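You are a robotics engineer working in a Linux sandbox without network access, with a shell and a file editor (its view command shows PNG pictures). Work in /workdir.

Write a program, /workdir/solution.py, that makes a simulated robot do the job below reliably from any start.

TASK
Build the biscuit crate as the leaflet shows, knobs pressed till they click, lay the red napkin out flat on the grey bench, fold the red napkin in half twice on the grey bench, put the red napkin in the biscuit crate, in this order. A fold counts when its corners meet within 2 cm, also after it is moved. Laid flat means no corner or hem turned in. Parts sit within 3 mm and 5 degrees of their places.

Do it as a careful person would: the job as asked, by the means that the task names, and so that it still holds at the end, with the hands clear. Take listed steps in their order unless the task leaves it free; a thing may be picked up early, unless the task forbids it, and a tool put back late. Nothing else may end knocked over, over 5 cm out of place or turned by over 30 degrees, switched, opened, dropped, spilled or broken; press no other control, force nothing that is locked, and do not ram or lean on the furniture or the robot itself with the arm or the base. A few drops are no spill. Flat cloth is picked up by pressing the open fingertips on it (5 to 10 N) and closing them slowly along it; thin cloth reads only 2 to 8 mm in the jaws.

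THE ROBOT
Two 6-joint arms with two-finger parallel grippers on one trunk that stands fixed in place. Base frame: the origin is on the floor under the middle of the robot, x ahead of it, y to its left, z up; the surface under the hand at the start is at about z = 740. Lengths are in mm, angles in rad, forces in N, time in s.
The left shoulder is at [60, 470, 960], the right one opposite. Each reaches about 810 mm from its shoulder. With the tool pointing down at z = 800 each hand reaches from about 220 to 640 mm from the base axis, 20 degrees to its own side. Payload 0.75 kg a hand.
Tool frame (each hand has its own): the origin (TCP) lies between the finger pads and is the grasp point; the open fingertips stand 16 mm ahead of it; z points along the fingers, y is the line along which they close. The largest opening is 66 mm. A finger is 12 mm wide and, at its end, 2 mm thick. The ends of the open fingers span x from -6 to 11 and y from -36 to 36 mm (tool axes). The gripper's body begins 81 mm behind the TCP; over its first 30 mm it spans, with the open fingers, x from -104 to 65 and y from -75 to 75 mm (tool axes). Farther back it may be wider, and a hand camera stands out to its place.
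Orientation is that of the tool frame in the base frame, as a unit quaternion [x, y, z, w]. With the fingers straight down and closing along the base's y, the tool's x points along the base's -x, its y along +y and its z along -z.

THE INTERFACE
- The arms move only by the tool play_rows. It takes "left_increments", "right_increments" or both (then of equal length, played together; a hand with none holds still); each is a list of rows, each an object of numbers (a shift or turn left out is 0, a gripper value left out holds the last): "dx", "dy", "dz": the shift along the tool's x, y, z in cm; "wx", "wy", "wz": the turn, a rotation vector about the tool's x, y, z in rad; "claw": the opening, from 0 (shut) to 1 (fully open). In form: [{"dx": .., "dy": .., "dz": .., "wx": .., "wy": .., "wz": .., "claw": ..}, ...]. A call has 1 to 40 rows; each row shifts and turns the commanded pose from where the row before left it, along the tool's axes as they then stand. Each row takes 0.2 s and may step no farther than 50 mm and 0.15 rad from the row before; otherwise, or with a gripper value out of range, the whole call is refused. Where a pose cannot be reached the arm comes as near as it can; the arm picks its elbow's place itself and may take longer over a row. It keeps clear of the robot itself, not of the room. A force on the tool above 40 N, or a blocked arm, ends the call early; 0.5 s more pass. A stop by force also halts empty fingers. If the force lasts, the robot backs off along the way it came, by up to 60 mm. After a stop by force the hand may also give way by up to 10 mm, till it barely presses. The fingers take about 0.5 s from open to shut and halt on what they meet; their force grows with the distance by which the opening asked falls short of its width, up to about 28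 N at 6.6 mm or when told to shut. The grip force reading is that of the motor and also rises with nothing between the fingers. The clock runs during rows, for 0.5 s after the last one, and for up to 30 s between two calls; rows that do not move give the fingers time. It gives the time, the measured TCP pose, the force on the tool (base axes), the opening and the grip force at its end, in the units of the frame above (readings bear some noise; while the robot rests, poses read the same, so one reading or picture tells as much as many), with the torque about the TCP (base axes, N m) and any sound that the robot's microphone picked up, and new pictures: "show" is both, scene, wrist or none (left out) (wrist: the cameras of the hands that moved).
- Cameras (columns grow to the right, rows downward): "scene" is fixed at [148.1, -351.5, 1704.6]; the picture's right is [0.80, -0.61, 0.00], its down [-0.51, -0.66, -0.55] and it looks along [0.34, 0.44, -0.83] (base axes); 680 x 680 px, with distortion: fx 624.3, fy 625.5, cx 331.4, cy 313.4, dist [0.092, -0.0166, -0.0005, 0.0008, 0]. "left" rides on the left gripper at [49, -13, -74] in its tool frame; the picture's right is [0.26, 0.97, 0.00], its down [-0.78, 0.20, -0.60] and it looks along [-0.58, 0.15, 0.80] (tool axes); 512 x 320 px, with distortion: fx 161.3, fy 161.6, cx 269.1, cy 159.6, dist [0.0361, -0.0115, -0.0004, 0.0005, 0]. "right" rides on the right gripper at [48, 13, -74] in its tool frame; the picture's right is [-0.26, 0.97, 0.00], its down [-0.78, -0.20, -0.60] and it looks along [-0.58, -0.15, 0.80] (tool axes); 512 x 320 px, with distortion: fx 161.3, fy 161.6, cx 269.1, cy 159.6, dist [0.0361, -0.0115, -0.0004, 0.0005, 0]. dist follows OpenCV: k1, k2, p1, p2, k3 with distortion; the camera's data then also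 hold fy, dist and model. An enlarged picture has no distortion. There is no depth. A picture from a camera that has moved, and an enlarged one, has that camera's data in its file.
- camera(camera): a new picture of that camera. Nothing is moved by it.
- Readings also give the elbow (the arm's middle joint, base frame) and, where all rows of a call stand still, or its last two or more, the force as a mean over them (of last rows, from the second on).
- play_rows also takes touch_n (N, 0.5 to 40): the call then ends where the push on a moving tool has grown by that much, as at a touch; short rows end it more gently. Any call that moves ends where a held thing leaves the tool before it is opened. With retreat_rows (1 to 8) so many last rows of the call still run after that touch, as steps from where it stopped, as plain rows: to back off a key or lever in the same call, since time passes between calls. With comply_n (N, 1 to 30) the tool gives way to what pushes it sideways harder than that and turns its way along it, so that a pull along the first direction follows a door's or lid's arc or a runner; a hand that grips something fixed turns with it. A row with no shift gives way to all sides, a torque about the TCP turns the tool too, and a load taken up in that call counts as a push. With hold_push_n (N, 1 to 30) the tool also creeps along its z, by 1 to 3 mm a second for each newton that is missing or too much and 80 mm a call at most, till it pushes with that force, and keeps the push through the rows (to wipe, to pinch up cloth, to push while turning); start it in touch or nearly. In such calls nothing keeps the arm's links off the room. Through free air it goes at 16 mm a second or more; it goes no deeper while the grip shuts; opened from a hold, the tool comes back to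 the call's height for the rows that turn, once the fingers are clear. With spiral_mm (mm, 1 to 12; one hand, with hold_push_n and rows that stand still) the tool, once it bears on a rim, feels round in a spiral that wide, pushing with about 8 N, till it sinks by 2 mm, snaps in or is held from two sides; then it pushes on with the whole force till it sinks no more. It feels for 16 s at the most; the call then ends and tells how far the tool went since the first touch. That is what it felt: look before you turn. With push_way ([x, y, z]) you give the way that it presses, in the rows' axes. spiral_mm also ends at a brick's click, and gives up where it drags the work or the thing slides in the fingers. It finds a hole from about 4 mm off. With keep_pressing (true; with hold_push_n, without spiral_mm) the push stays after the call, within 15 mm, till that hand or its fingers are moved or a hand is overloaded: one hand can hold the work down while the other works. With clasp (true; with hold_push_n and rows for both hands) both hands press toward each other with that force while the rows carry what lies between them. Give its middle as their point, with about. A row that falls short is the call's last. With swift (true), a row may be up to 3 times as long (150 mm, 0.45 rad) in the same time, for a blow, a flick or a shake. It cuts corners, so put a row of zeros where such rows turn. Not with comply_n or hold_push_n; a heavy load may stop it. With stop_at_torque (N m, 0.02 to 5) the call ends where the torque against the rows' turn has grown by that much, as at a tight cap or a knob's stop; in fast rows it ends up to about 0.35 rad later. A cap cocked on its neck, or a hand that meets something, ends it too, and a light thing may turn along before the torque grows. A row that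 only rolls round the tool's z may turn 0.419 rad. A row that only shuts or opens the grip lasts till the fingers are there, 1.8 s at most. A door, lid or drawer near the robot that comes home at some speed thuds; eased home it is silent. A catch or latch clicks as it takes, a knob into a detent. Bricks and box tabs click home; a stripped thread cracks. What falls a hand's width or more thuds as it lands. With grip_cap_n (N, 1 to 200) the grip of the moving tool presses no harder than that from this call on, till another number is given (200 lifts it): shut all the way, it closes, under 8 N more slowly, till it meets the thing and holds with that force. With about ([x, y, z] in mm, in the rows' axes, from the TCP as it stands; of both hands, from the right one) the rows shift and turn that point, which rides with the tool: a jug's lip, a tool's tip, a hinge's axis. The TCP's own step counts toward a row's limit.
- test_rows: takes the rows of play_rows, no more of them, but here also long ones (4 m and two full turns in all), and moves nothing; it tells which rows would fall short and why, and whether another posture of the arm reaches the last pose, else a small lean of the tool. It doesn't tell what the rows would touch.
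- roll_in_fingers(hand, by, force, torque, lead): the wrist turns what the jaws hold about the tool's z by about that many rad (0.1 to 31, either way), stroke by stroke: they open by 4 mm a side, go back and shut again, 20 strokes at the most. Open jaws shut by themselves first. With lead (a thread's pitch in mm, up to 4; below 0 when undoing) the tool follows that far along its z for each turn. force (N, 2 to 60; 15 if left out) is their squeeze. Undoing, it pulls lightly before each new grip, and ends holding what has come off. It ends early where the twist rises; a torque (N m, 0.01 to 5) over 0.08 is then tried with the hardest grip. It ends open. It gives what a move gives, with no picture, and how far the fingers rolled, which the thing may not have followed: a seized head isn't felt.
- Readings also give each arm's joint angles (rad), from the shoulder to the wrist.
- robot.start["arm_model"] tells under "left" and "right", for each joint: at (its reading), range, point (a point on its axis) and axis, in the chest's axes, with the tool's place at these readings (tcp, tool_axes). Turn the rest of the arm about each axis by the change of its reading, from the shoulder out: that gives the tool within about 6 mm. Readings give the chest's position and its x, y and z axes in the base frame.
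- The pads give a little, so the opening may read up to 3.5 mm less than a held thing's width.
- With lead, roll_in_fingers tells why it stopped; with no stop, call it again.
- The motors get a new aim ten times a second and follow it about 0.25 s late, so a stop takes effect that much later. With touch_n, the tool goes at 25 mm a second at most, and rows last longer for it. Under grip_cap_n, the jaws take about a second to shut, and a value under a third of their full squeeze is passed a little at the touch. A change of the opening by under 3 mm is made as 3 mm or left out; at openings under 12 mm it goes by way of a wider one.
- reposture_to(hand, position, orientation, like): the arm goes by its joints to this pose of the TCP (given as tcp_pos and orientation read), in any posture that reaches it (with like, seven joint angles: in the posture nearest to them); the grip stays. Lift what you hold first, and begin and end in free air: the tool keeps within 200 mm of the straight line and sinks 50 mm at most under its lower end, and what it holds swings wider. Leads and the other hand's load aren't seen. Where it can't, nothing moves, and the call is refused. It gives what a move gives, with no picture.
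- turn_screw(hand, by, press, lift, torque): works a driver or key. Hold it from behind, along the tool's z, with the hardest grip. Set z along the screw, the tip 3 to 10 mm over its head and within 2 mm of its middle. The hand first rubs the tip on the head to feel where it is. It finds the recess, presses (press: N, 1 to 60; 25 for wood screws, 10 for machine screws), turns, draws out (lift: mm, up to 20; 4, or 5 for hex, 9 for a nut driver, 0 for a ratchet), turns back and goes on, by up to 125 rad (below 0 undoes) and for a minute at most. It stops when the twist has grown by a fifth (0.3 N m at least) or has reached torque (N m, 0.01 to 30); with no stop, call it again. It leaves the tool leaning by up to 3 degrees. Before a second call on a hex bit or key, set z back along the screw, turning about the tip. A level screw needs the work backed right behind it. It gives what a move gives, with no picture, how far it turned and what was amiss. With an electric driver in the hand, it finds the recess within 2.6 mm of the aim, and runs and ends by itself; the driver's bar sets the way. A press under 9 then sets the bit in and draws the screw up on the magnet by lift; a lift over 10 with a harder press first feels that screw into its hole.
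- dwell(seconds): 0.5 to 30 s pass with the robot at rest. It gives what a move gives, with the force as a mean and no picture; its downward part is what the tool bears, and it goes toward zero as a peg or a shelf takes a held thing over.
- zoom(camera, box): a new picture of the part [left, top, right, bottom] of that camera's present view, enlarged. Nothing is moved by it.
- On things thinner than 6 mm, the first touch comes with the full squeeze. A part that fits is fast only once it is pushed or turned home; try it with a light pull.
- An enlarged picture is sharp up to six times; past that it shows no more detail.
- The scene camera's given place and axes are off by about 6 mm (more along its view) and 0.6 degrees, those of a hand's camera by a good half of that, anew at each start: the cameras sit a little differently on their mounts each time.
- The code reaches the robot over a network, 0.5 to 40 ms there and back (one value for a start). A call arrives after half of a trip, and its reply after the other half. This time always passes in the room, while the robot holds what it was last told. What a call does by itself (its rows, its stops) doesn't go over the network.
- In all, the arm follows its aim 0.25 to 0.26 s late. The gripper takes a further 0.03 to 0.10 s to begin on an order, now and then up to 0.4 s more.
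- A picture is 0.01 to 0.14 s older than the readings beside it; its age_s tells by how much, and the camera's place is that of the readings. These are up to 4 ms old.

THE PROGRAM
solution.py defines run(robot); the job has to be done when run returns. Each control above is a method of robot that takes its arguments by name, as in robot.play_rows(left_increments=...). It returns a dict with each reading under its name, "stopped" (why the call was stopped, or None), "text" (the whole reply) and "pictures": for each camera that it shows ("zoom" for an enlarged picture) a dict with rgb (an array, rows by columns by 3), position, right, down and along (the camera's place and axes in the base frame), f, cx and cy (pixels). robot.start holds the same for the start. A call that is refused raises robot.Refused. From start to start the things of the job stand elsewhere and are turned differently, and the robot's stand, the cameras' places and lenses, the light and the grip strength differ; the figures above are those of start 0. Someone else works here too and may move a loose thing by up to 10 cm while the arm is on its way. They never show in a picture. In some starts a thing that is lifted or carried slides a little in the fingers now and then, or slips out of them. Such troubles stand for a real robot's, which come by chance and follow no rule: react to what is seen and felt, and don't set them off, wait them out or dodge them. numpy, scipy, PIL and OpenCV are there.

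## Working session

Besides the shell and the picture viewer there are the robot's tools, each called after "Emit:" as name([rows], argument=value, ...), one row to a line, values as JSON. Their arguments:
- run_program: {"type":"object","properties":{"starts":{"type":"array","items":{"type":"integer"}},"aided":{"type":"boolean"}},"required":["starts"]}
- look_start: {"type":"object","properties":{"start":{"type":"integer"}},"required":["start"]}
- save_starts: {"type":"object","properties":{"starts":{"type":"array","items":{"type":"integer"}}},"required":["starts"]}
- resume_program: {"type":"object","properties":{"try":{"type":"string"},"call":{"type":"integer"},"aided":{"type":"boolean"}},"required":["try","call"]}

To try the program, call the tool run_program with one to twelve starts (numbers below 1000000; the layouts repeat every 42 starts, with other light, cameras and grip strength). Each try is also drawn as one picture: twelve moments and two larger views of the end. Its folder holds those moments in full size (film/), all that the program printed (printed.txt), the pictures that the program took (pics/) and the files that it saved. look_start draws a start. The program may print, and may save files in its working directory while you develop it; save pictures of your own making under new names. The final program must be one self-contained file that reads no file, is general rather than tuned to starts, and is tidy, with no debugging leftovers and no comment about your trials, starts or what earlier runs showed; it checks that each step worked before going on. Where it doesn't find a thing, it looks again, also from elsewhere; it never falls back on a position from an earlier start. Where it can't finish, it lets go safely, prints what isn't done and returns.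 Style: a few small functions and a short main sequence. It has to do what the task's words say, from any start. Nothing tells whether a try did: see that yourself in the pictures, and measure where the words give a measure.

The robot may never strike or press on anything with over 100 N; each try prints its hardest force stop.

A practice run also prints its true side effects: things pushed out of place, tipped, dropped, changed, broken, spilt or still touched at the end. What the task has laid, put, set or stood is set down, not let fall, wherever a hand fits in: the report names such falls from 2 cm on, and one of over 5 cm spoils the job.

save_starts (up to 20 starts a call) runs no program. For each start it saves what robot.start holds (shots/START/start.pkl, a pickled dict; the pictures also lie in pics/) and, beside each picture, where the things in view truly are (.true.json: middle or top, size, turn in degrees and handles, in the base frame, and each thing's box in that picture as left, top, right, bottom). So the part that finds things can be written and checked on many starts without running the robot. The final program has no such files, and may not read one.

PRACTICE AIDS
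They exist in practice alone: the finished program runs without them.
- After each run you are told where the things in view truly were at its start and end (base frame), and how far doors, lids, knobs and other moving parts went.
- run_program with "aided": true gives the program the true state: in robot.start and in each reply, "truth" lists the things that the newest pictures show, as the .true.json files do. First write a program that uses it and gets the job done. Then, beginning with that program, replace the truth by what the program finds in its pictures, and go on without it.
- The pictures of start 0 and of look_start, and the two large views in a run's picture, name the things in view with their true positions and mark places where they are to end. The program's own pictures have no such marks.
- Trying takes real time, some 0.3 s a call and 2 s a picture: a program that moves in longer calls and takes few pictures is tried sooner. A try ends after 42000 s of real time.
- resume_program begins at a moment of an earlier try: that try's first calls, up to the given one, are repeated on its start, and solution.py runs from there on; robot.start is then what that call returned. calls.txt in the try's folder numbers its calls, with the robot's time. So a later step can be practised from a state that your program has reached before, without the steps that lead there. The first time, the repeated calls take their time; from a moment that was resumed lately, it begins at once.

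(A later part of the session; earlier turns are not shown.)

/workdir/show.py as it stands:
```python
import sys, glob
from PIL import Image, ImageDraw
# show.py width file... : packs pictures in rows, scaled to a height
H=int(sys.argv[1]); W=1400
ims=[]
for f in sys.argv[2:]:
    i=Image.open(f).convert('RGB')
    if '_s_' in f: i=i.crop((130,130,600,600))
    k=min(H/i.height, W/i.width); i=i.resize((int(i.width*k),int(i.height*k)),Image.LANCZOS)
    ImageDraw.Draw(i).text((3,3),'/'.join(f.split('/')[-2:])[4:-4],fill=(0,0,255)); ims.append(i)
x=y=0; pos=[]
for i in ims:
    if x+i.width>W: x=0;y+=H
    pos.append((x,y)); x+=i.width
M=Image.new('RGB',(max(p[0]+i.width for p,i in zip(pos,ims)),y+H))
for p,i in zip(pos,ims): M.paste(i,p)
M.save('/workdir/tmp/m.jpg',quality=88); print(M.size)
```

View /workdir/start0/pics/000_scene.png

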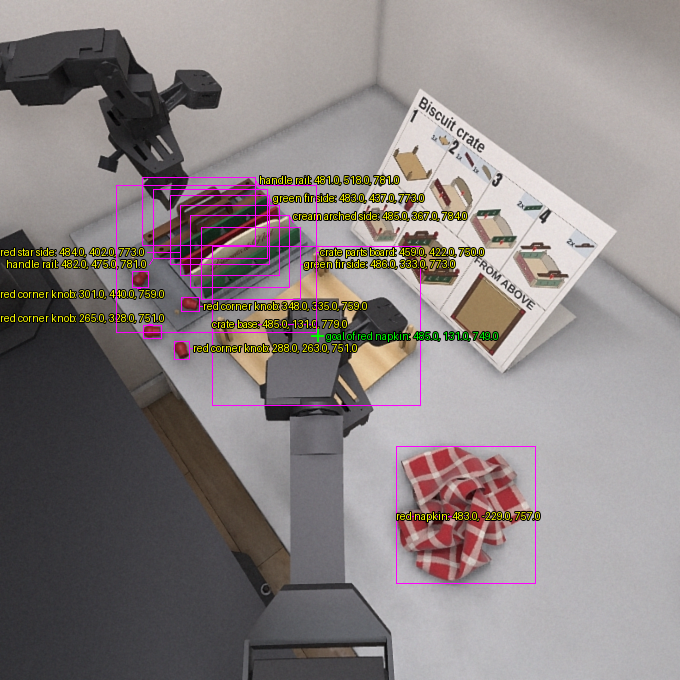

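```bash
cd /workdir; cat lib/k_knobs.py
```

```text
# ---------------------------------------------------------------- knobs

PEG_OUT = PEG_TOP - POST_TOP - 8         # how far a peg stands out of its rail


def hand_points(opening):
    """Points all over the hand, in tool axes."""
    points = [block(*[np.linspace(a, b, (b - a) // 9 + 2) for a, b in box]) for box in HAND_BOXES]
    for z in np.r_[17:-10:-3, -10:-70:-8]:
        back, front, thick = (np.interp(z, [-45, -25, 0, 17], v) for v in ([-28, -20, -9, -1.5], [30, 24, 15, 9], [27, 22, 10, 2]))
        ys = opening / 2 + np.linspace(0, thick, 4)
        points.append(block(np.linspace(back, front, 6), np.r_[ys, -ys], [z]))
    return np.vstack(points)


def relief(things):
    """A function that tells how far points stay above the bench and the things on it."""
    heights = np.full((1800, 1200), BENCH, np.float32)
    for points in sorted((apply(t.T, v) for t in things for v in t.shape.vertices), key=lambda p: p[:, 2].max()):
        cv2.fillConvexPoly(heights, cv2.convexHull((points[:, :2] + [0, 900]).round().astype(np.int32)), points[:, 2].max())
    heights = cv2.dilate(heights, np.ones((3, 3)))
    return lambda p: (p[:, 2] - heights[(p[:, 1] + 900).astype(int), p[:, 0].astype(int).clip(0)]).min()


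def knob_at(head, tilt, toward):
    """The pose of a knob with its head at a point, tipped by tilt toward a heading."""
    return frame(head, turn(Z, toward) @ turn(Y, tilt)) @ frame(-BULB)


def match_knob(views, place, cell=0.7, half=48):
    """Rough poses of a knob near a place, the likeliest first: its outline is tried in all attitudes on the red in each picture."""
    span, patches = (np.arange(-half, half) + 0.5) * cell, []
    for picture, eye in views:
        sight = unit(place - eye.T[:3, 3])
        axes = np.array([unit(np.cross(sight, X)), unit(np.cross(sight, np.cross(sight, X)))])
        at = picture.project(place + span[None, :, None] * axes[0] + span[:, None, None] * axes[1], eye.T) - 0.5
        sign = 2 * picture.likeness("red") - 1 + 0.5 * picture.likeness("robot")
        patches.append((axes, cv2.remap(sign, at.astype(np.float32), None, cv2.INTER_LINEAR)))
    trials, rows = [], np.vstack([axes for axes, _ in patches] + [0.15 * Z])
    for tilt, toward in [(0, 0)] + list(itertools.product((82, 102, 125, 163), range(0, 360, 12))):
        T, score, offsets = knob_at(np.zeros(3), tilt, toward), 0, []
        for axes, sign in patches:
            outline = np.zeros((60, 60), np.float32)
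            for vertices in KNOB.vertices:
                cv2.fillConvexPoly(outline, cv2.convexHull(((apply(T, vertices) @ axes.T / cell + 29.5) * 8).astype(np.int32)), 1, shift=3)
            _, top, _, corner = cv2.minMaxLoc(cv2.matchTemplate(sign, outline, cv2.TM_CCORR))
            score, offsets = score + top, offsets + list((np.array(corner) + 30 - half) * cell)
        trials.append((score, shifted(T, place + np.linalg.lstsq(rows, offsets + [0], rcond=None)[0])))
    poses = []
    for _, T in sorted(trials, key=lambda trial: -trial[0]):
        if all(T[:3, 2] @ other[:3, 2] < 0.85 for other in poses):
            poses.append(T)
    return poses[:4]


def red_spots(cell, picture, eye):
    """The places of the small red patches on the bench that belong to nothing known."""
    known = [thing for thing in cell.built if thing.shape.colour in ("red", "cream")]
    taken = paint(known, lambda p: picture.project(p, eye), eye, tuple(picture.size)) >= 0
    mask = (picture.likeness("red") > 0.5) & ~ndimage.binary_dilation(taken, iterations=4)
    _, _, stats, middles = cv2.connectedComponentsWithStats(mask.astype(np.uint8))
    places = picture.on_level(middles[1:], eye, BENCH + 16)
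    areas = stats[1:, 4] * (apply(inv(eye), places)[:, 2] / picture.f) ** 2
    return [(area, p) for p, area in zip(places, areas) if 90 < area < 1500 and 225 < p[0] < 640 and -70 < p[1] < cell.left.wall + 20]


def spot_knobs(cell, station):
    """Places where loose knobs may lie, the likeliest first, as the left hand and the scene camera see them."""
    arm = cell.left
    offset, bearing, elevation = (([-100, 30, 0], 175, 68), ([-100, -150, 0], 130, 70), ([20, -20, 0], 150, 75))[station % 3]
    target = apply(cell.rack.T, offset)
    arm.swing(aimed(arm, target, 320, bearing, elevation))
    arm.grip(OPENING, 1)
    spots = [spot for picture, eye in cell.views([target + block([-200, 300], [-400, 300], [0])], [arm]) for spot in red_spots(cell, picture, eye.T)]
    places = []
    for _, place in sorted(spots, key=lambda spot: abs(np.log(spot[0] / 480))):
        if all(np.linalg.norm(place - other) > 20 for other in places):
            places.append(place)
    log('spots', np.array(places)[:, :2].ravel() if places else None)
    return places


def measure_knob(cell, place):
    """The knob at a place, seen from two sides; None if there is none."""
    arm, views, bearings = cell.left, [], []
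    for turned, elevation in ((55, 62), (-55, 62), (0, 60), (110, 66), (-110, 66), (0, 85), (180, 70)):
        bearing = heading(arm.shoulder - place) + turned
        T = aimed(arm, place, 230, bearing, elevation, -0.4 * turned)
        if len(views) < 2 and arm.posture(T) is not None:
            arm.swing(T)
            arm.grip(OPENING, 1)
            views += cell.views([place + block([-26, 26], [-26, 26], [0])], [arm], scene=False)
    knobs = []
    for T in match_knob(views, place):
        knobs.append(Guess(T, KNOB, 3, (10, 10, 0)))
        cell.fit([(picture, Guess(eye.T, None, 1, 0.15)) for picture, eye in views], knobs[-1:], CLOSE)
    knob = max(knobs, key=lambda k: k.share)
    draw('knob', views, [knob], cell.things)
    log('knob', place, [round(k.share, 2) for k in knobs], apply(knob.T, 14 * Z), 'tilt', np.degrees(np.arccos(knob.T[2, 2])), heading(knob.T[:, 2]))
    return knob if knob.share > 0.35 else None


def knob_hold(lean, flip, depth, spin=0):
    return frame(BULB, turn(Z, spin) @ turn(Y, lean) @ pointing_down(flip)) @ frame([-3, 0, -depth])


def knob_holds(arm, T, things, rise=0.0):
    """For each way to hold a knob, the easiest tool pose at which the hand has it at T, and its cost."""
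    T = knob_at(apply(T, BULB), np.degrees(np.arccos(np.clip(T[2, 2], -1, 1))), heading(T[:, 2]))
    hand, room_over, best = hand_points(30), relief(things), {}
    for *way, spin in itertools.product(range(0, 180, 6), (0, 180), (10.5, 13), range(0, 360, 10)):
        pose = T @ knob_hold(*way, spin)
        slant = np.degrees(np.arccos(np.clip(-pose[2, 2], -1, 1)))
        if slant < 68 and abs(pose[2, 1]) < 0.52 and (room := room_over(apply(pose, hand)) + rise) > -2.5:
            cost = (slant / 35) ** 2 + 6 * pose[2, 1] ** 2 + np.exp(1 - 0.5 * room) * 0.5 + 0.4 * (way[2] > 11)
            least = best.get(tuple(way), (np.inf,))[0]
            if cost < least and (cost := cost + column(arm, pose, CARRY)[0]) < least:
                best[tuple(way)] = cost, pose
    return best


def plan_knob(cell, takes, seats):
    """The easiest move of a knob to any of the seats: cost, tool pose to take it, tool pose on it, and its pose at the end."""
    plans = [(np.inf, None, None, None)]
    for ends in (knob_holds(cell.left, seat, cell.things + [Guess(cell.rack.T, BOARD)]) for seat in seats):
        plans += [(cost + ends[way][0], pose, knob_hold(*way), ends[way][1] @ inv(knob_hold(*way)))
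                  for way, (cost, pose) in takes.items() if way in ends]
    return min(plans, key=lambda plan: plan[0])


def knob_takes(cell, knob, places):
    """The ways to take a knob from where it lies. The bench is taken to be as high as the knob's underside."""
    things = cell.things + [Guess(cell.rack.T, BOARD)]
    rise = np.clip(-relief(things)(knob.corners[np.argsort(knob.corners[:, 2])[:1]]), -2, 4)
    others = [Guess(knob_at(p, 0, 0), KNOB) for p in places if np.linalg.norm((p - apply(knob.T, 14 * Z))[:2]) > 20]
    log('rise', rise)
    return knob_holds(cell.left, knob.T, things + others, rise)


def take_knob(cell, knob, pose):
    """Picks a knob up with the tool at this pose. False if it was not there, or did not stay in the fingers."""
    arm = cell.left
    swing_over(arm, pose, CARRY)
    arm.move(shifted(pose, 32 * Z), width=31, step=15, rest=1)
    arm.settle()
    views = cell.views([knob.corners], [arm], scene=False)
    head = apply(knob.expect(knob.T, 3, (6, 6, 0)).T, BULB)
    cell.fit(views, [knob], (5,) + CLOSE)
    draw('pick', views, [knob], cell.things)
    log('pick', knob.share, apply(knob.T, BULB) - head, deg(gap(knob.prior, knob.T))[3:], 'tool', pose[:3, 2], pose[:3, 0])
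    pose = shifted(pose, apply(knob.T, BULB) - head)
    if knob.share > 0.4 and arm.move(shifted(pose, 20 * Z), pose, step=5, rest=2):
        rep(arm, 'at')
        arm.grip(0, 6)
        rep(arm, 'shut')
        arm.move(shifted(arm.goal, 20 * Z), step=6)
    arm.rise(CARRY)
    return 15 < arm.width < 26


def watch_knob(cell, knob, seat):
    """Fits the knob to what both hands see of it over its peg."""
    rail = min((t for t in cell.built if t.shape is RAIL), key=lambda t: np.linalg.norm(t.T[:3, 3] - seat[:3, 3]))
    anchors = [Guess(cell.base.T, BASE), Guess(rail.T, RAIL, (0.3, 0.3, 0.2), 0.1)]
    views = cell.views([np.vstack([knob.corners, seat[:3, 3] + block([-14, 14], [-14, 14], [-12])])], cell.arms, scene=False, trust=2)
    fit(views, [knob.expect(knob.T, 2.5, (7, 7, 0))] + anchors, [t for t in cell.built if t is not rail], (5,) + CLOSE)
    draw('peg', views, [knob] + anchors, [t for t in cell.built if t is not rail])
    arm = cell.left
    log('  peg', knob.share, [round(a.share, 2) for a in anchors], 'moved', deg(gap(knob.prior, knob.T)), 'off', knob.T[:3, 3] - seat[:3, 3], 'axis', np.degrees(knob.T[:2, 2]), 'err', gap(arm.goal, arm.pose)[:3], 'F', arm.force)


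def set_on_peg(cell, knob, hold, seat):
    """Lowers the knob in the left hand on to its peg and lets go. False if it does not go on."""
    arm = cell.left

    def look():
        knob.T = arm.pose @ inv(hold)
        watch_knob(cell, knob, seat)
        return inv(knob.T) @ arm.pose

    over = lambda up: shifted(seat @ hold, up * Z)
    is_on = lambda: knob.T[2, 3] - seat[2, 3] < PEG_OUT - 4 and np.linalg.norm((knob.T - seat)[:2, 3]) < 2.5
    swing_over(arm, over(0), CARRY)
    for attempt in range(5):
        for up, step in ((PEG_OUT + 14, 8), (PEG_OUT + 5, 3)):
            arm.move(over(arm.goal[2, 3] - over(0)[2, 3] - 3), over(up), step=step, rest=1)
            arm.settle()
            hold = look()
            if arm.width < 12 or knob.share < 0.3:
                return False
        arm.move(over(PEG_OUT + 3), over(1), step=1.5, rest=2)
        look()
        if not is_on():
            wiggle(arm, 3, 0)
            look()
        if is_on():
            arm.relax(1)
            arm.grip(31)
            arm.rise(CARRY, step=15)
            return True
        arm.rise(over(PEG_OUT + 35)[2, 3], step=6)
    return False


def press_ways(cell, knob):
    """The ways to set the tips of the nearly shut fingers on top of a knob: cost, arm and tool pose."""
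    hand, room_over = hand_points(4), relief([thing for thing in cell.things if thing is not knob])
    for lean, flip, spin in itertools.product(range(0, 41, 4), (0, 180), range(0, 360, 15)):
        R = turn(Z, spin) @ turn(Y, lean) @ pointing_down(flip)
        pose = frame(apply(knob.T, 28 * Z), R) @ frame([np.clip(25 * R[2, 0], -4.5, 4.5) - 3.75, 0, -TIP - 1])
        if room_over(apply(pose, hand)) > 8:
            for arm in cell.arms:
                yield (lean / 10) ** 2 + column(arm, pose, CARRY)[0] + 1.5 * (arm is cell.right), arm, pose


def press_knob(cell, knob):
    """Presses a knob that sits on its peg, harder and harder. True if it clicked."""
    cost, arm, pose = min(press_ways(cell, knob), key=lambda way: way[0])
    log('press plan', cost, arm.side, pose[:3, 2], pose[:3, 1])
    clicks = arm.clicks
    if arm is cell.right:
        park(cell.left)
    swing_over(arm, pose, CARRY)
    arm.move(shifted(pose, 25 * Z), width=40, step=12, rest=1)
    arm.settle()
    seen = Guess(knob.T, KNOB, (3, 3, 0.5), 0)
    views = cell.views([knob.corners], [arm], scene=False)
    fit(views, [seen], [t for t in cell.things if t is not knob], (5,) + CLOSE)
    draw('press', views, [seen], [t for t in cell.things if t is not knob])
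    log('  press look', seen.share, gap(knob.T, seen.T)[:3])
    if seen.share > 0.3:
        pose = shifted(pose, gap(knob.T, seen.T)[:3])
        arm.move(shifted(pose, 12 * Z), width=4, step=5, rest=3)
        arm.settle()
        arm.move(shifted(pose, -2 * Z), step=3, rest=1)
        for force in (6, 10, 14, 18, 21, 24):
            ran = arm.lean_on(-force * Z)
            log('  lean', force, 'off', gap(pose, arm.pose)[:3], 'F', arm.force, 'w', arm.width)
            if not ran or arm.clicks > clicks or arm.pose[2, 3] < pose[2, 3] - 9:
                break
        arm.lean_on(0 * Z)
    arm.rise(CARRY, step=12)
    if arm is cell.right:
        watch_from(cell, -110)
    return arm.clicks > clicks


def lay_knob(cell, pose):
    """Sets the knob in the left hand down, with the tool at about this pose."""
    arm = cell.left
    swing_over(arm, pose, CARRY)
    arm.move(shifted(pose, 25 * Z), step=15)
    arm.move(shifted(pose, -3 * Z), step=4, rest=2)
    arm.play([arm.goal] * 6, np.linspace(22, 34, 6))
    arm.rise(CARRY, step=15)


def fit_knobs(cell):
    pegs = [frame([x, y, POST_TOP + 8]) for x in (-PITCH, PITCH) for y in (-PITCH, PITCH)]
    rest, tried = cell.rack.T @ knob_at([-85, 17.5, 22], 82, 180), []
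    for _ in range(16):
        if not pegs:
            return
        log('== knob', len(pegs))
        places = spot_knobs(cell, len(tried))
        place = min(places, key=lambda p: sum(np.linalg.norm(p - other) < 20 for other in tried), default=None)
        knob = None if place is None else measure_knob(cell, place)
        if knob is None:
            tried.append(np.zeros(3) if place is None else place)
            continue
        find_crate(cell)
        takes = knob_takes(cell, knob, places)
        cost, pose, hold, seat = plan_knob(cell, takes, [cell.base.T @ peg for peg in pegs])
        log('plan', cost)
        if cost > 8:
            cost, pose, hold, seat = plan_knob(cell, takes, [rest])
            log('plan rest', cost)
            if pose is not None and take_knob(cell, knob, pose):
                lay_knob(cell, seat @ hold)
            else:
                tried.append(place)
        elif take_knob(cell, knob, pose):
            log('seat', seat[:3, 3], 'tool', (seat @ hold)[:3, 2], (seat @ hold)[:3, 0])
            clicks = cell.left.clicks
            if not set_on_peg(cell, knob, hold, seat):
                cell.left.rise(CARRY)
                lay_knob(cell, pose)
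                continue
            cell.built[knob] = pegs.pop(int(np.argmin([np.linalg.norm(apply(cell.base.T, peg[:3, 3]) - seat[:3, 3]) for peg in pegs])))
            cell.things.append(knob)
            cell.place_crate(cell.base.T)
            if not (cell.left.clicks > clicks or any(press_knob(cell, knob) for attempt in range(3))):
                log('NO CLICK')
        else:
            tried.append(place)
    raise Failed("not all knobs are on")
```

```bash
cd /workdir; for f in exp/prelude.py exp/n4.py exp/n7.py exp/n8.py exp/n10.py exp/e9.py; do echo "#### $f"; cat $f; done; python3 -c "
import json;d=json.load(open('shots/3/pics/000_scene.true.json'));print([t for t in (d if isinstance(d,list) else d['things']) if 'napkin' in t['name']])"
```

```text
#### exp/prelude.py


def true_corners(robot, look, tag='', least=0.7):
    t = nap(robot, tag)
    C = np.array(t['own_corners']) if t else np.zeros((0, 3))
    out = []
    for s, T in look.corners():
        d = np.linalg.norm(C - T[:3, 3], axis=1) if len(C) else [0]
        if s > least: log('    corner %.2f' % s, T[:2, 3], heading(T[:, 0]), 'true', int(np.argmin(d)), min(d))
        if min(d) < 22 and s > least: out.append((s, T, int(np.argmin(d))))
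    return out


def take_corner(cell, arm, corner, opening=36, inset=26, spin=0, side=0, force=6):
    spot = corner @ frame([inset, side, 0], turn(Z, spin))
    pose = hover(cell, arm, spot, opening)
    return pinch(arm, pose, opening, force)


def push_base(cell, arm, to):
    T = cell.base.T
    p = apply(T, [0, 145, 0]); p[2] = BENCH + 3
    yaw = 90
    R = pointing_down(yaw, 32 if arm is cell.left else -32, -90)
    best = min((tips_at(p, R @ turn(Z, f)) for f in (0, 180)), key=lambda P: column(arm, P, 850)[0])
    swing_over(arm, best, 850)
    arm.move(best, width=66, step=10, rest=1)
    goal = shifted(best, np.r_[to, p[2]] - p)
    arm.move(goal, step=10, rest=1); arm.move(shifted(goal, 20 * Y)); arm.rise(870)


def prelude(robot):
    cell = Cell(robot); L, R = cell.arms
    park(R); park(L)
    parts = survey(cell)
    calibrate(cell, L, cell.base); park(L); calibrate(cell, R, cell.base)
    target = np.array([440, -230, BENCH])
    eye_on(R, target)
    look = look_at(cell, [R], target)
    A = true_corners(robot, look, 'start')[0][1]
    for opening, inset in ((36, 26), (50, 40), (60, 50)):
        if take_corner(cell, R, A, opening, inset): break
        R.rise(850)
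    carry({R: [tip_of(R) + 200 * Z, [560, -480, 1160], [620, -480, 1130], [620, -200, 765]]}); nap(robot, 'aside')
    let_go(R); carry({R: [[450, -380, 950]]}); nap(robot, 'aside')
    watch_from(cell, 150)
    hold = frame([-PITCH, -PITCH, 45], pointing_down(0))
    for _ in range(6):
        before = cell.base.T
        left = np.array([385, -385, BENCH]) - before[:3, 3]
        if np.linalg.norm(left) < 25: break
        step = left * min(1, 170 / np.linalg.norm(left))
        if before[0, 3] > 410: step = np.array([left[0], -40, 0])
        goal = frame(before[:3, 3] + step, turn(Z, -6))
        swing_over(R, before @ hold, 860)
        R.move(before @ hold, width=46, step=10, rest=1); R.grip(0, 4)
        R.play([T @ hold for T in line(R.goal @ inv(hold), goal, step=7)]); R.relax(); R.grip(46); R.rise(860)
        cell.place_crate(frame((R.pose @ inv(hold))[:3, 3] * [1, 1, 0] + BENCH * Z, turn(Z, 0)))
        if cell.base.T[1, 3] < -150: park(L); watch_from(cell, -170)
        find_crate(cell); log('base', cell.base.T[:2, 3], heading(cell.base.T[:, 0]))
    return cell
#### exp/n4.py


def run(robot):
    robot = Spy(robot)
    cell = restore(robot, '/workdir/runs/021_start3/kite.pkl'); L, R = cell.arms
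    note_inner(L, -110)
    target = np.array([380, 0, BENCH])
    for opening in (36, 50, 62):
        look = look_at(cell, [R], target)
        pts = outline(look)
        tip = pts[np.argmax(pts @ level(-130))]
        P, inward = hem_point(look, tip, 90)
        if take(cell, R, P + 10 * level(inward), inward, opening, 0, 8, 0, eye=R, tag='h%d' % opening): break
        R.rise(850); eye_on(R, target)
    else: return
    gone = (opening - 36) * 0.3
    note_inner(R, inward)
    h = lambda x, z, y=132 - gone: {L: [held_at(L, [x, y, BENCH + z], -90)], R: [held_at(R, [x, -y, BENCH + z], 124)]}
    glide({L: [held_at(L, [500, 170, BENCH + 200], -110)], R: [held_at(R, [420, -30, BENCH + 200], inward)]})
    glide(h(400, 290, 120)); glide(h(290, 270)); nap(robot, 'tri_hang'); rep(L); rep(R)
    glide(h(290, 225)); glide(h(420, 130), rest=0); glide(h(570, 30)); nap(robot, 'tri'); rep(L); rep(R)
    let_go(R)
    eye_on(R, target)
    look = look_at(cell, [R], target)
    true_corners(robot, look, 'tri')
    checkpoint(cell, 'tri')
    D = min(look.corners(), key=lambda c: c[1][0, 3])[1]
    inward = heading(D[:, 0])
    for opening in (36, 50):
        if take(cell, R, apply(D, [16, 0, 0]), inward, opening, 0, 8, 0, eye=R, tag='d%d' % opening): break
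        R.rise(850)
    else: return
    note_inner(R, inward)
    h = lambda x, z, y=111, **k: {L: [held_at(L, [x, y, BENCH + z], -45, **k)], R: [held_at(R, [x, -y, BENCH + z], 45, **k)]}
    glide({L: [held_at(L, [560, 130, BENCH + 150], -70)], R: [held_at(R, [430, -30, BENCH + 150], 20)]})
    glide(h(520, 310, 105)); glide(h(620, 300)); nap(robot, 'sq_hang'); rep(L); rep(R)
    glide(h(620, 265)); glide(h(470, 150), rest=0); glide(h(317, 20, lean=0)); nap(robot, 'sq'); rep(L); rep(R)
    checkpoint(cell, 'sq')
    untuck({L: -45, R: 45})
    target = np.array([430, 0, BENCH])
    eye_on(R, target); eye_on(L, target)
    look = look_at(cell, [L, R], target)
    true_corners(robot, look, 'flat')
    checkpoint(cell, 'flat')
#### exp/n7.py


def run(robot):
    robot = Spy(robot)
    cell = restore(robot, '/workdir/runs/023_start3/sq.pkl'); L, R = cell.arms
    def h(x, z, inward=45, y=117, c=0, **k): return {L: [held_at(L, [x, c + y, BENCH + z], -inward, **k)], R: [held_at(R, [x, c - y, BENCH + z], inward, **k)]}
    def path(*stops, **k):
        stops = [h(*s) for s in stops]
        glide({a: [s[a][0] for s in stops] for a in (L, R)}, **k)
    def good(tag):
        C = np.array(nap(robot, tag)['own_corners'])
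        sides = np.linalg.norm(C - np.roll(C, -1, 0), axis=1)
        log('      sides', sides)
        return sides[0] > 308 and min(sides[1], sides[3]) > 290
    for n, (i0, i1, i2) in enumerate([(45, 45, 45), (0, 0, 20), (20, 20, 30), (65, 65, 55)] * 2 + [(0, 0, 20), (20, 20, 30), (45, 45, 45)]):
        path((330, 150, 30), (480, 330, i0), (650, 320, i0), step=25, rest=4)
        if n < 4: nap(robot, 'hang%d' % i0)
        path((640, 285, i0), (560, 255, i1), (470, 205, i1), (380, 115, i2), (330, 50, 45), step=12, rest=0); glide(h(308, 10, lean=0), step=8)
        if good('lay%d' % i0) and n >= 7: break
    untuck({L: -45, R: 45}, travel=0.5)
    target = np.array([430, 0, BENCH])
    eye_on(R, target); eye_on(L, target)
    look_at(cell, [L, R], target)
    good('flat')
    checkpoint(cell, 'flat')
#### exp/n8.py


def run(robot):
    robot = Spy(robot)
    cell = restore(robot, '/workdir/runs/026_start3/flat.pkl'); L, R = cell.arms
    target = np.array([430, 0, BENCH])
    Q = {a: quad(look_at(cell, [a], target)) for a in (L, R)}
    mids = {L: (Q[L][0] + Q[L][3]) / 2, R: (Q[R][1] + Q[R][2]) / 2}
    across = unit(mids[L] - mids[R]); inward = heading(across) - 90
    mids = {L: mids[L] - 18 * across, R: mids[R] + 18 * across}
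    poses = {a: tuck_pose(cell, a, mids[a] - 27 * level(inward), inward, 52, 0, flips=[f]) for a, f in ((L, 180), (R, 0))}
    for a in (L, R): swing_over(a, poses[a], BENCH + 110)
    for _ in range(3):
        todo = {a: T for a, T in poses.items() if not 0.8 < a.width < 10}
        if not todo or pinch2(todo, 52, 2.5, grip_cap_n=40): break
    else: return
    for a in (L, R): note_inner(a, inward)
    half = np.linalg.norm(mids[L] - mids[R]) / 2 + 1
    def h(x, z, **k): return {L: [held_at(L, [x, half, BENCH + z], 0, **k)], R: [held_at(R, [x, -half, BENCH + z], 0, **k)]}
    def path(*stops, **k):
        stops = [h(*s) for s in stops]
        glide({a: [s[a][0] for s in stops] for a in (L, R)}, **k)
    path((470, 90), (560, 190), step=12, rest=4); gaps(robot, 'hang')
    checkpoint(cell, 'hang')
    path((545, 150), (470, 120), (390, 80), (330, 35), step=10, rest=0); glide(h(305, 8, lean=0), step=8); gaps(robot, 'laid')
    play({a: [a.goal] * 4 for a in (L, R)}, 30)
    play({a: [shifted(a.goal, k * np.array([-35, 0, 20])) for k in np.linspace(0.15, 1, 7)] for a in (L, R)})
    play({a: [shifted(a.goal, k * 100 * Z) for k in np.linspace(0.2, 1, 5)] for a in (L, R)})
    target = np.array([380, 0, BENCH])
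    eye_on(R, target); eye_on(L, target)
    Q = quad(look_at(cell, [L, R], target))
    gaps(robot, 'fold1')
    checkpoint(cell, 'fold1')
    mid = Q.mean(0); inward = heading(Q[0] + Q[3] - Q[1] - Q[2])
    pose = tuck_pose(cell, R, mid - 31 * level(inward), inward, 60, 0); swing_over(R, pose, BENCH + 110)
    if not (pinch2({R: pose}, 60, 2.5, grip_cap_n=40) or pinch2({R: pose}, 60, 2.5, grip_cap_n=40)): return
    snap(L, tip_of(R), 'f2up', 130)
    note_inner(R, inward)
    g = lambda y, z, **k: held_at(R, [380, y, BENCH + z], 90, **k)
    glide({R: [g(30, 90), g(90, 190)]}, step=12, rest=4); gaps(robot, 'hang2'); snap(L, [380, 90, BENCH + 90], 'hang2', 130)
    glide({R: [g(75, 150), g(0, 118), g(-80, 78), g(-135, 35), g(-160, 10, lean=0)]}, step=10); gaps(robot, 'laid2'); snap(L, [380, -90, BENCH], 'laid2', 100)
    checkpoint(cell, 'laid2')
    R.grip(44, 4); R.move(shifted(R.goal, [0, -35, 20]), step=6); R.rise(860)
    eye_on(R, target)
    look_at(cell, [L, R], target); gaps(robot, 'fold2')
    checkpoint(cell, 'fold2')
#### exp/n10.py


def run(robot):
    robot = Spy(robot)
    cell = restore(robot, '/workdir/runs/029_start3/fold1.pkl'); L, R = cell.arms
    def test(tag, specs, opening, force, travel, cap):
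        poses = {a: tuck_pose(cell, a, np.array([x, y, 0]), i, opening, tilt) for a, (x, y, i, tilt) in specs.items()}
        for a in poses: swing_over(a, poses[a], BENCH + 110)
        inwards = {a: s[2] for a, s in specs.items()}
        pinch3(poses, inwards, opening, force, travel, eye=True, tag=tag, grip_cap_n=cap)
        nap(robot, tag)
        spread(inwards, opening, 1, travel)
        for a in poses: a.rise(860)
        gaps(robot, tag + 'after')
    test('scoopR', {R: (420, -174, 90, 2)}, 60, 4, 0.5, 200)
    test('bothL', {L: (420, 150, -90, 0)}, 56, 6, 0.5, 10)
    park(L)
    test('alongR', {R: (430, -50, 90, 0)}, 56, 6, 0, 10)
    test('scoopR2', {R: (320, -174, 90, 3.5)}, 60, 4, 0.5, 12)
#### exp/e9.py


def run(robot):
    robot = Spy(robot)
    cell = Cell(robot); L, R = cell.arms
    park(R); park(L)
    parts = survey(cell)
    calibrate(cell, L, cell.base); park(L); calibrate(cell, R, cell.base)
    try:
        watch_from(cell, -110)
        move_crate(cell, L, CRATE_AT)
        build_walls(cell, parts)
        checkpoint(cell, 'walls')
        fit_knobs(cell)
    except Failed as e:
        log('FAILED', e); print('FAILED', e); return
    park(L)
    checkpoint(cell, 'knobs')
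[{'name': 'red napkin', 'centre': [428.0, -245.0, 756.0], 'corners': [[346.0, -326.0, 755.0], [532.0, -329.0, 741.0], [537.0, -155.0, 741.0], [411.0, -115.0, 749.0]], 'top_z': 805.0, 'own_corners': [[388.0, -284.0, 741.0], [329.0, -239.0, 754.0], [415.0, -145.0, 741.0], [532.0, -329.0, 741.0]], 'lies_open': 0.35, 'box': [287, 477, 466, 658]}]
```

```bash
cd /workdir; cat runs/029_start3/log.txt | head -40; ls runs/029_start3; python3 show.py 330 $(ls runs/029_start3/v0*look.jpg | head -3)
```

```text
   0 #342   quad [ 595.6  193.2  597.5 -139.8  295.3 -159.1  257.6  164.1] [333.1 302.9 325.4 339.2]
   0 #343   quad [ 579.7  178.1  603.7 -137.8  282.7 -162.9  266.5  164.5] [316.8 322.  327.8 313.4]
   0 #343 tuck left 0.23 [400.6 159.3 741. ] 2.89 [ 0.  0. -1.] [ 0.1 -1.   0. ]
   0 #343 tuck right 0.22 [ 415.3 -133.7  741. ] 2.89 [ 0.  0. -1.] [-0.1  1.   0. ]
 526 #350  press l p [428.4 164.5 756.4] err [ 1.1  0.1 -0.1] [-0.2 -0.1  0.1] F [-0.4 -0.2 12.3] w 51.80
 526 #350  press r p [ 442.5 -136.6  755.8] err [ 0.  -0.5 -0.1] [ 0.1 -0.  -0. ] F [ 0.4  1.5 10.6] w 52.00
 533 #352 PINCH 52 2.50 {'grip_cap_n': 40} [2.4, 2.2] [2.2, 2.2]
 538 #354    NAP hang [[542, 172, 797], [578, -152, 792], [561, -162, 784], [547, 155, 790]] 0.11 948.00
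 538 #354       gaps [326, 335, 19, 21, 309, 317]
 538 #354 CHECKPOINT hang
 547 #357    NAP laid [[434, 181, 742], [448, -144, 755], [447, -166, 741], [452, 164, 741]] 0.49 766.00
 547 #357       gaps [326, 347, 25, 26, 308, 330]
 559 #366   quad [ 452.9  179.6  458.1 -158.8  286.  -165.1  289.9  173.4] [338.5 172.3 338.5 163.1]
 559 #367    NAP fold1 [[435, 181, 742], [448, -143, 755], [447, -165, 741], [452, 163, 741]] 0.53 755.00
 559 #367       gaps [325, 346, 25, 26, 306, 328]
 559 #367 CHECKPOINT fold1
 559 #367 tuck right 0.54 [371.8 -23.7 741. ] 90.10 [ 0.2  0.  -1. ] [1.  0.  0.2]
 568 #372  press r p [370.2   7.4 756.2] err [ 0.8  0.1 -0.3] [ 0.2 -0.3  0.3] F [ 3.7  7.3 10.7] w 60.10
 576 #374 PINCH 60 2.50 {'grip_cap_n': 40} [5.0] [1.6]
 580 #377    NAP hang2 [[435, 97, 774], [426, 67, 782], [387, -93, 742], [429, 189, 741]] 0.22 941.00
 580 #377       gaps [32, 199, 98, 169, 129, 285]
 588 #380    NAP laid2 [[442, -5, 741], [436, -35, 740], [395, -150, 741], [404, 106, 741]] 0.26 785.00
 588 #380       gaps [31, 152, 117, 122, 145, 256]
 588 #381 CHECKPOINT laid2
 596 #389    NAP fold2 [[442, -4, 741], [436, -34, 740], [395, -150, 741], [402, 107, 741]] 0.27 786.00
 596 #389       gaps [31, 153, 118, 123, 145, 257]
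 596 #389 CHECKPOINT fold2
calls.txt
film
film.png
fold1.pkl
fold2.pkl
hang.pkl
laid2.pkl
log.txt
p0375_f2up.jpg
p0378_hang2.jpg
p0381_laid2.jpg
pics
printed.txt
solution.py
v0342_look.jpg
v0342_look.pkl
v0343_look.jpg
v0343_look.pkl
v0354_s_hang.jpg
v0357_s_laid.jpg
v0366_look.jpg
v0366_look.pkl
v0367_s_fold1.jpg
v0377_s_hang2.jpg
v0380_s_laid2.jpg
v0388_look.jpg
v0388_look.pkl
v0389_s_fold2.jpg
(1320, 660)
```

View /workdir/tmp/m.jpg

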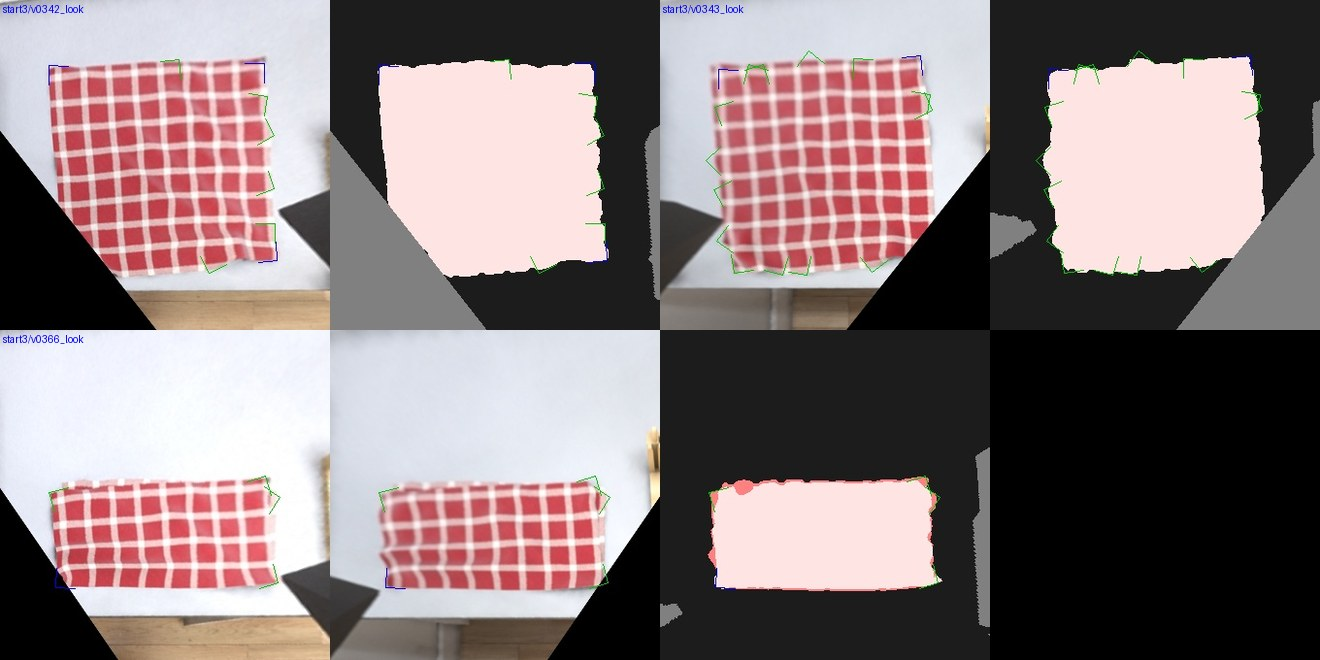

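```bash
cd /workdir; ls exp; ls runs | tail -12; cat exp/n5.py exp/n6.py | head -70; for r in 024 025 027 028; do echo == $r; ls runs/${r}_start3 | grep jpg | tr '\n' ' '; done
```

```text
cl.py
e1.py
e10.py
e2.py
e3.py
e4.py
e5.py
e6.py
e7.py
e8.py
e9.py
n1.py
n10.py
n2.py
n3.py
n4.py
n5.py
n6.py
n7.py
n8.py
n9.py
prelude.py
020_start17
020_start3
021_start3
022_start3
023_start3
024_start3
025_start3
026_start3
027_start3
028_start3
029_start3
030_start3


def run(robot):
    robot = Spy(robot)
    cell = restore(robot, '/workdir/runs/023_start3/sq.pkl'); L, R = cell.arms
    def h(x, z, y=111, c=0, **k): return {L: [held_at(L, [x, c + y, BENCH + z], -45, **k)], R: [held_at(R, [x, c - y, BENCH + z], 45, **k)]}
    def path(*stops, **k):
        stops = [h(*s) for s in stops]
        glide({a: [s[a][0] for s in stops] for a in (L, R)}, **k)
    def up(y=111, x=630):
        path((330, 150, y), (480, 320, y), (x, 315, y), step=25)
    path((290, 20), step=10); nap(robot, 'drag290')
    path((240, 20), step=10); nap(robot, 'drag240')
    up(); nap(robot, 'hang'); path((590, 270), (500, 210), (400, 120), (300, 20)); nap(robot, 'V1')
    up(117); nap(robot, 'hang117'); path((590, 270, 117), (500, 210, 117), (400, 120, 117), (300, 20, 117)); nap(robot, 'V2')
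    up(); path((600, 285), (480, 230), (380, 150), (300, 20), step=45); nap(robot, 'V3fast')
    up(104); nap(robot, 'hang104'); path((590, 270, 104), (500, 210, 104), (400, 120, 104), (300, 20, 104)); nap(robot, 'V4')


def run(robot):
    robot = Spy(robot)
    cell = restore(robot, '/workdir/runs/023_start3/sq.pkl'); L, R = cell.arms
    def h(x, z, y=117, c=0, **k): return {L: [held_at(L, [x, c + y, BENCH + z], -45, **k)], R: [held_at(R, [x, c - y, BENCH + z], 45, **k)]}
    def path(*stops, **k):
        stops = [h(*s) for s in stops]
        glide({a: [s[a][0] for s in stops] for a in (L, R)}, **k)
    path((330, 150), (480, 320), (630, 315), step=25)
    path((590, 270), (500, 210), (400, 120), (345, 50), rest=0); glide(h(318, 8, lean=0), step=8); nap(robot, 'V2')
    untuck({L: -45, R: 45}, travel=0.75)
    target = np.array([430, 0, BENCH])
    eye_on(R, target); eye_on(L, target)
    looks = {a: look_at(cell, [a], target) for a in (L, R)}
    nap(robot, 'flat')
    checkpoint(cell, 'flat')
    cs = {a: box_corners(looks[a]) for a in (L, R)}
    far = {L: refine(looks[L], cs[L][0]), R: refine(looks[R], cs[R][1])}
    near = {L: refine(looks[L], cs[L][3]), R: refine(looks[R], cs[R][2])}
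    if not take_two(cell, far): return
    nap(robot, 'pinched')
    routes = {}
    for a in (L, R):
        p0, p1 = apply(far[a], [52, 0, 0]), apply(near[a], [52, 0, 0])
        s = np.linalg.norm(p1 - p0) / 2
        i0 = heading(far[a][:, 0]); i1 = heading(near[a][:, 0]) + 180
        routes[a] = [held_at(a, p0 + (p1 - p0) * k + z * s * Z, i0 + wrap(i1 - i0) * k) for k, z in ((0.08, 0.35), (0.25, 0.72), (0.5, 0.92), (0.75, 0.72), (0.93, 0.35), (1, 0.12))]
    glide(routes, step=10); nap(robot, 'over'); rep(L); rep(R)
    checkpoint(cell, 'over')
    snap(L, tip_of(L), 'L_over'); snap(R, tip_of(R), 'R_over')
    play({a: [a.goal] * 5 for a in (L, R)}, 50); nap(robot, 'opened')
    snap(L, tip_of(L), 'L_open'); snap(R, tip_of(R), 'R_open')
    play({a: [shifted(a.goal, -k * 30 * near[a][:3, 0] + k * 60 * Z) for k in np.linspace(0.1, 1, 10)] for a in (L, R)})
    for a in (L, R): a.rise(860)
    eye_on(R, target); eye_on(L, target)
    look_at(cell, [L, R], target)
    nap(robot, 'fold1')
    checkpoint(cell, 'fold1')
== 024
v0289_s_drag290.jpg v0291_s_drag240.jpg v0293_s_hang.jpg v0295_s_V1.jpg v0297_s_hang117.jpg v0299_s_V2.jpg v0302_s_V3fast.jpg v0304_s_hang104.jpg v0306_s_V4.jpg == 025
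p0334_L_over.jpg p0335_R_over.jpg p0338_L_open.jpg p0339_R_open.jpg v0291_s_V2.jpg v0307_look.jpg v0308_look.jpg v0309_s_flat.jpg v0314_look.jpg v0315_look.jpg v0331_s_pinched.jpg v0333_s_over.jpg v0337_s_opened.jpg v0348_look.jpg v0349_s_fold1.jpg == 027
v0342_look.jpg v0343_look.jpg == 028
v0403_s_n3.jpg v0464_s_n7.jpg v0525_s_n11.jpg v0533_look.jpg 
```

```bash
cd /workdir; d=runs/025_start3; grep -E "NAP|PINCH| up " $d/log.txt; python3 show.py 300 $d/p033*.jpg $d/v0348_look.jpg; cat show.py
```

```text
 373 #291    NAP V2 [[563, 174, 741], [608, -125, 744], [307, -132, 741], [305, 130, 741]] 0.87 766.00
 394 #309    NAP flat [[566, 173, 741], [605, -130, 746], [309, -162, 741], [271, 163, 741]] 0.94 767.00
 434 #330  up l p [565.4 145.3 773.6] err [-1.9  0.2 -3.9] [ 0.4  0.3 -0.1] F [12.4 -8.  -5.4] w 1.90
 434 #330  up r p [ 583.4 -111.   775.2] err [-0.5  0.3 -3.2] [-0.2  0.4  0.1] F [ 3.3  3.  -6.6] w 1.90
 434 #331    NAP pinched [[548, 167, 765], [594, -120, 755], [306, -160, 746], [282, 163, 741]] 0.89 786.00
 442 #333    NAP over [[327, 141, 773], [330, -106, 760], [288, -146, 741], [284, 164, 741]] 0.36 788.00
 444 #337    NAP opened [[320, 137, 749], [345, -141, 754], [288, -147, 740], [283, 162, 741]] 0.39 768.00
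 454 #349    NAP fold1 [[279, 149, 748], [344, -141, 752], [289, -147, 741], [284, 163, 741]] 0.41 763.00
(960, 900)
import sys, glob
from PIL import Image, ImageDraw
# show.py width file... : packs pictures in rows, scaled to a height
H=int(sys.argv[1]); W=1400
ims=[]
for f in sys.argv[2:]:
    i=Image.open(f).convert('RGB')
    if '_s_' in f: i=i.crop((130,130,600,600))
    k=min(H/i.height, W/i.width); i=i.resize((int(i.width*k),int(i.height*k)),Image.LANCZOS)
    ImageDraw.Draw(i).text((3,3),'/'.join(f.split('/')[-2:])[4:-4],fill=(0,0,255)); ims.append(i)
x=y=0; pos=[]
for i in ims:
    if x+i.width>W: x=0;y+=H
    pos.append((x,y)); x+=i.width
M=Image.new('RGB',(max(p[0]+i.width for p,i in zip(pos,ims)),y+H))
for p,i in zip(pos,ims): M.paste(i,p)
M.save('/workdir/tmp/m.jpg',quality=88); print(M.size)
```

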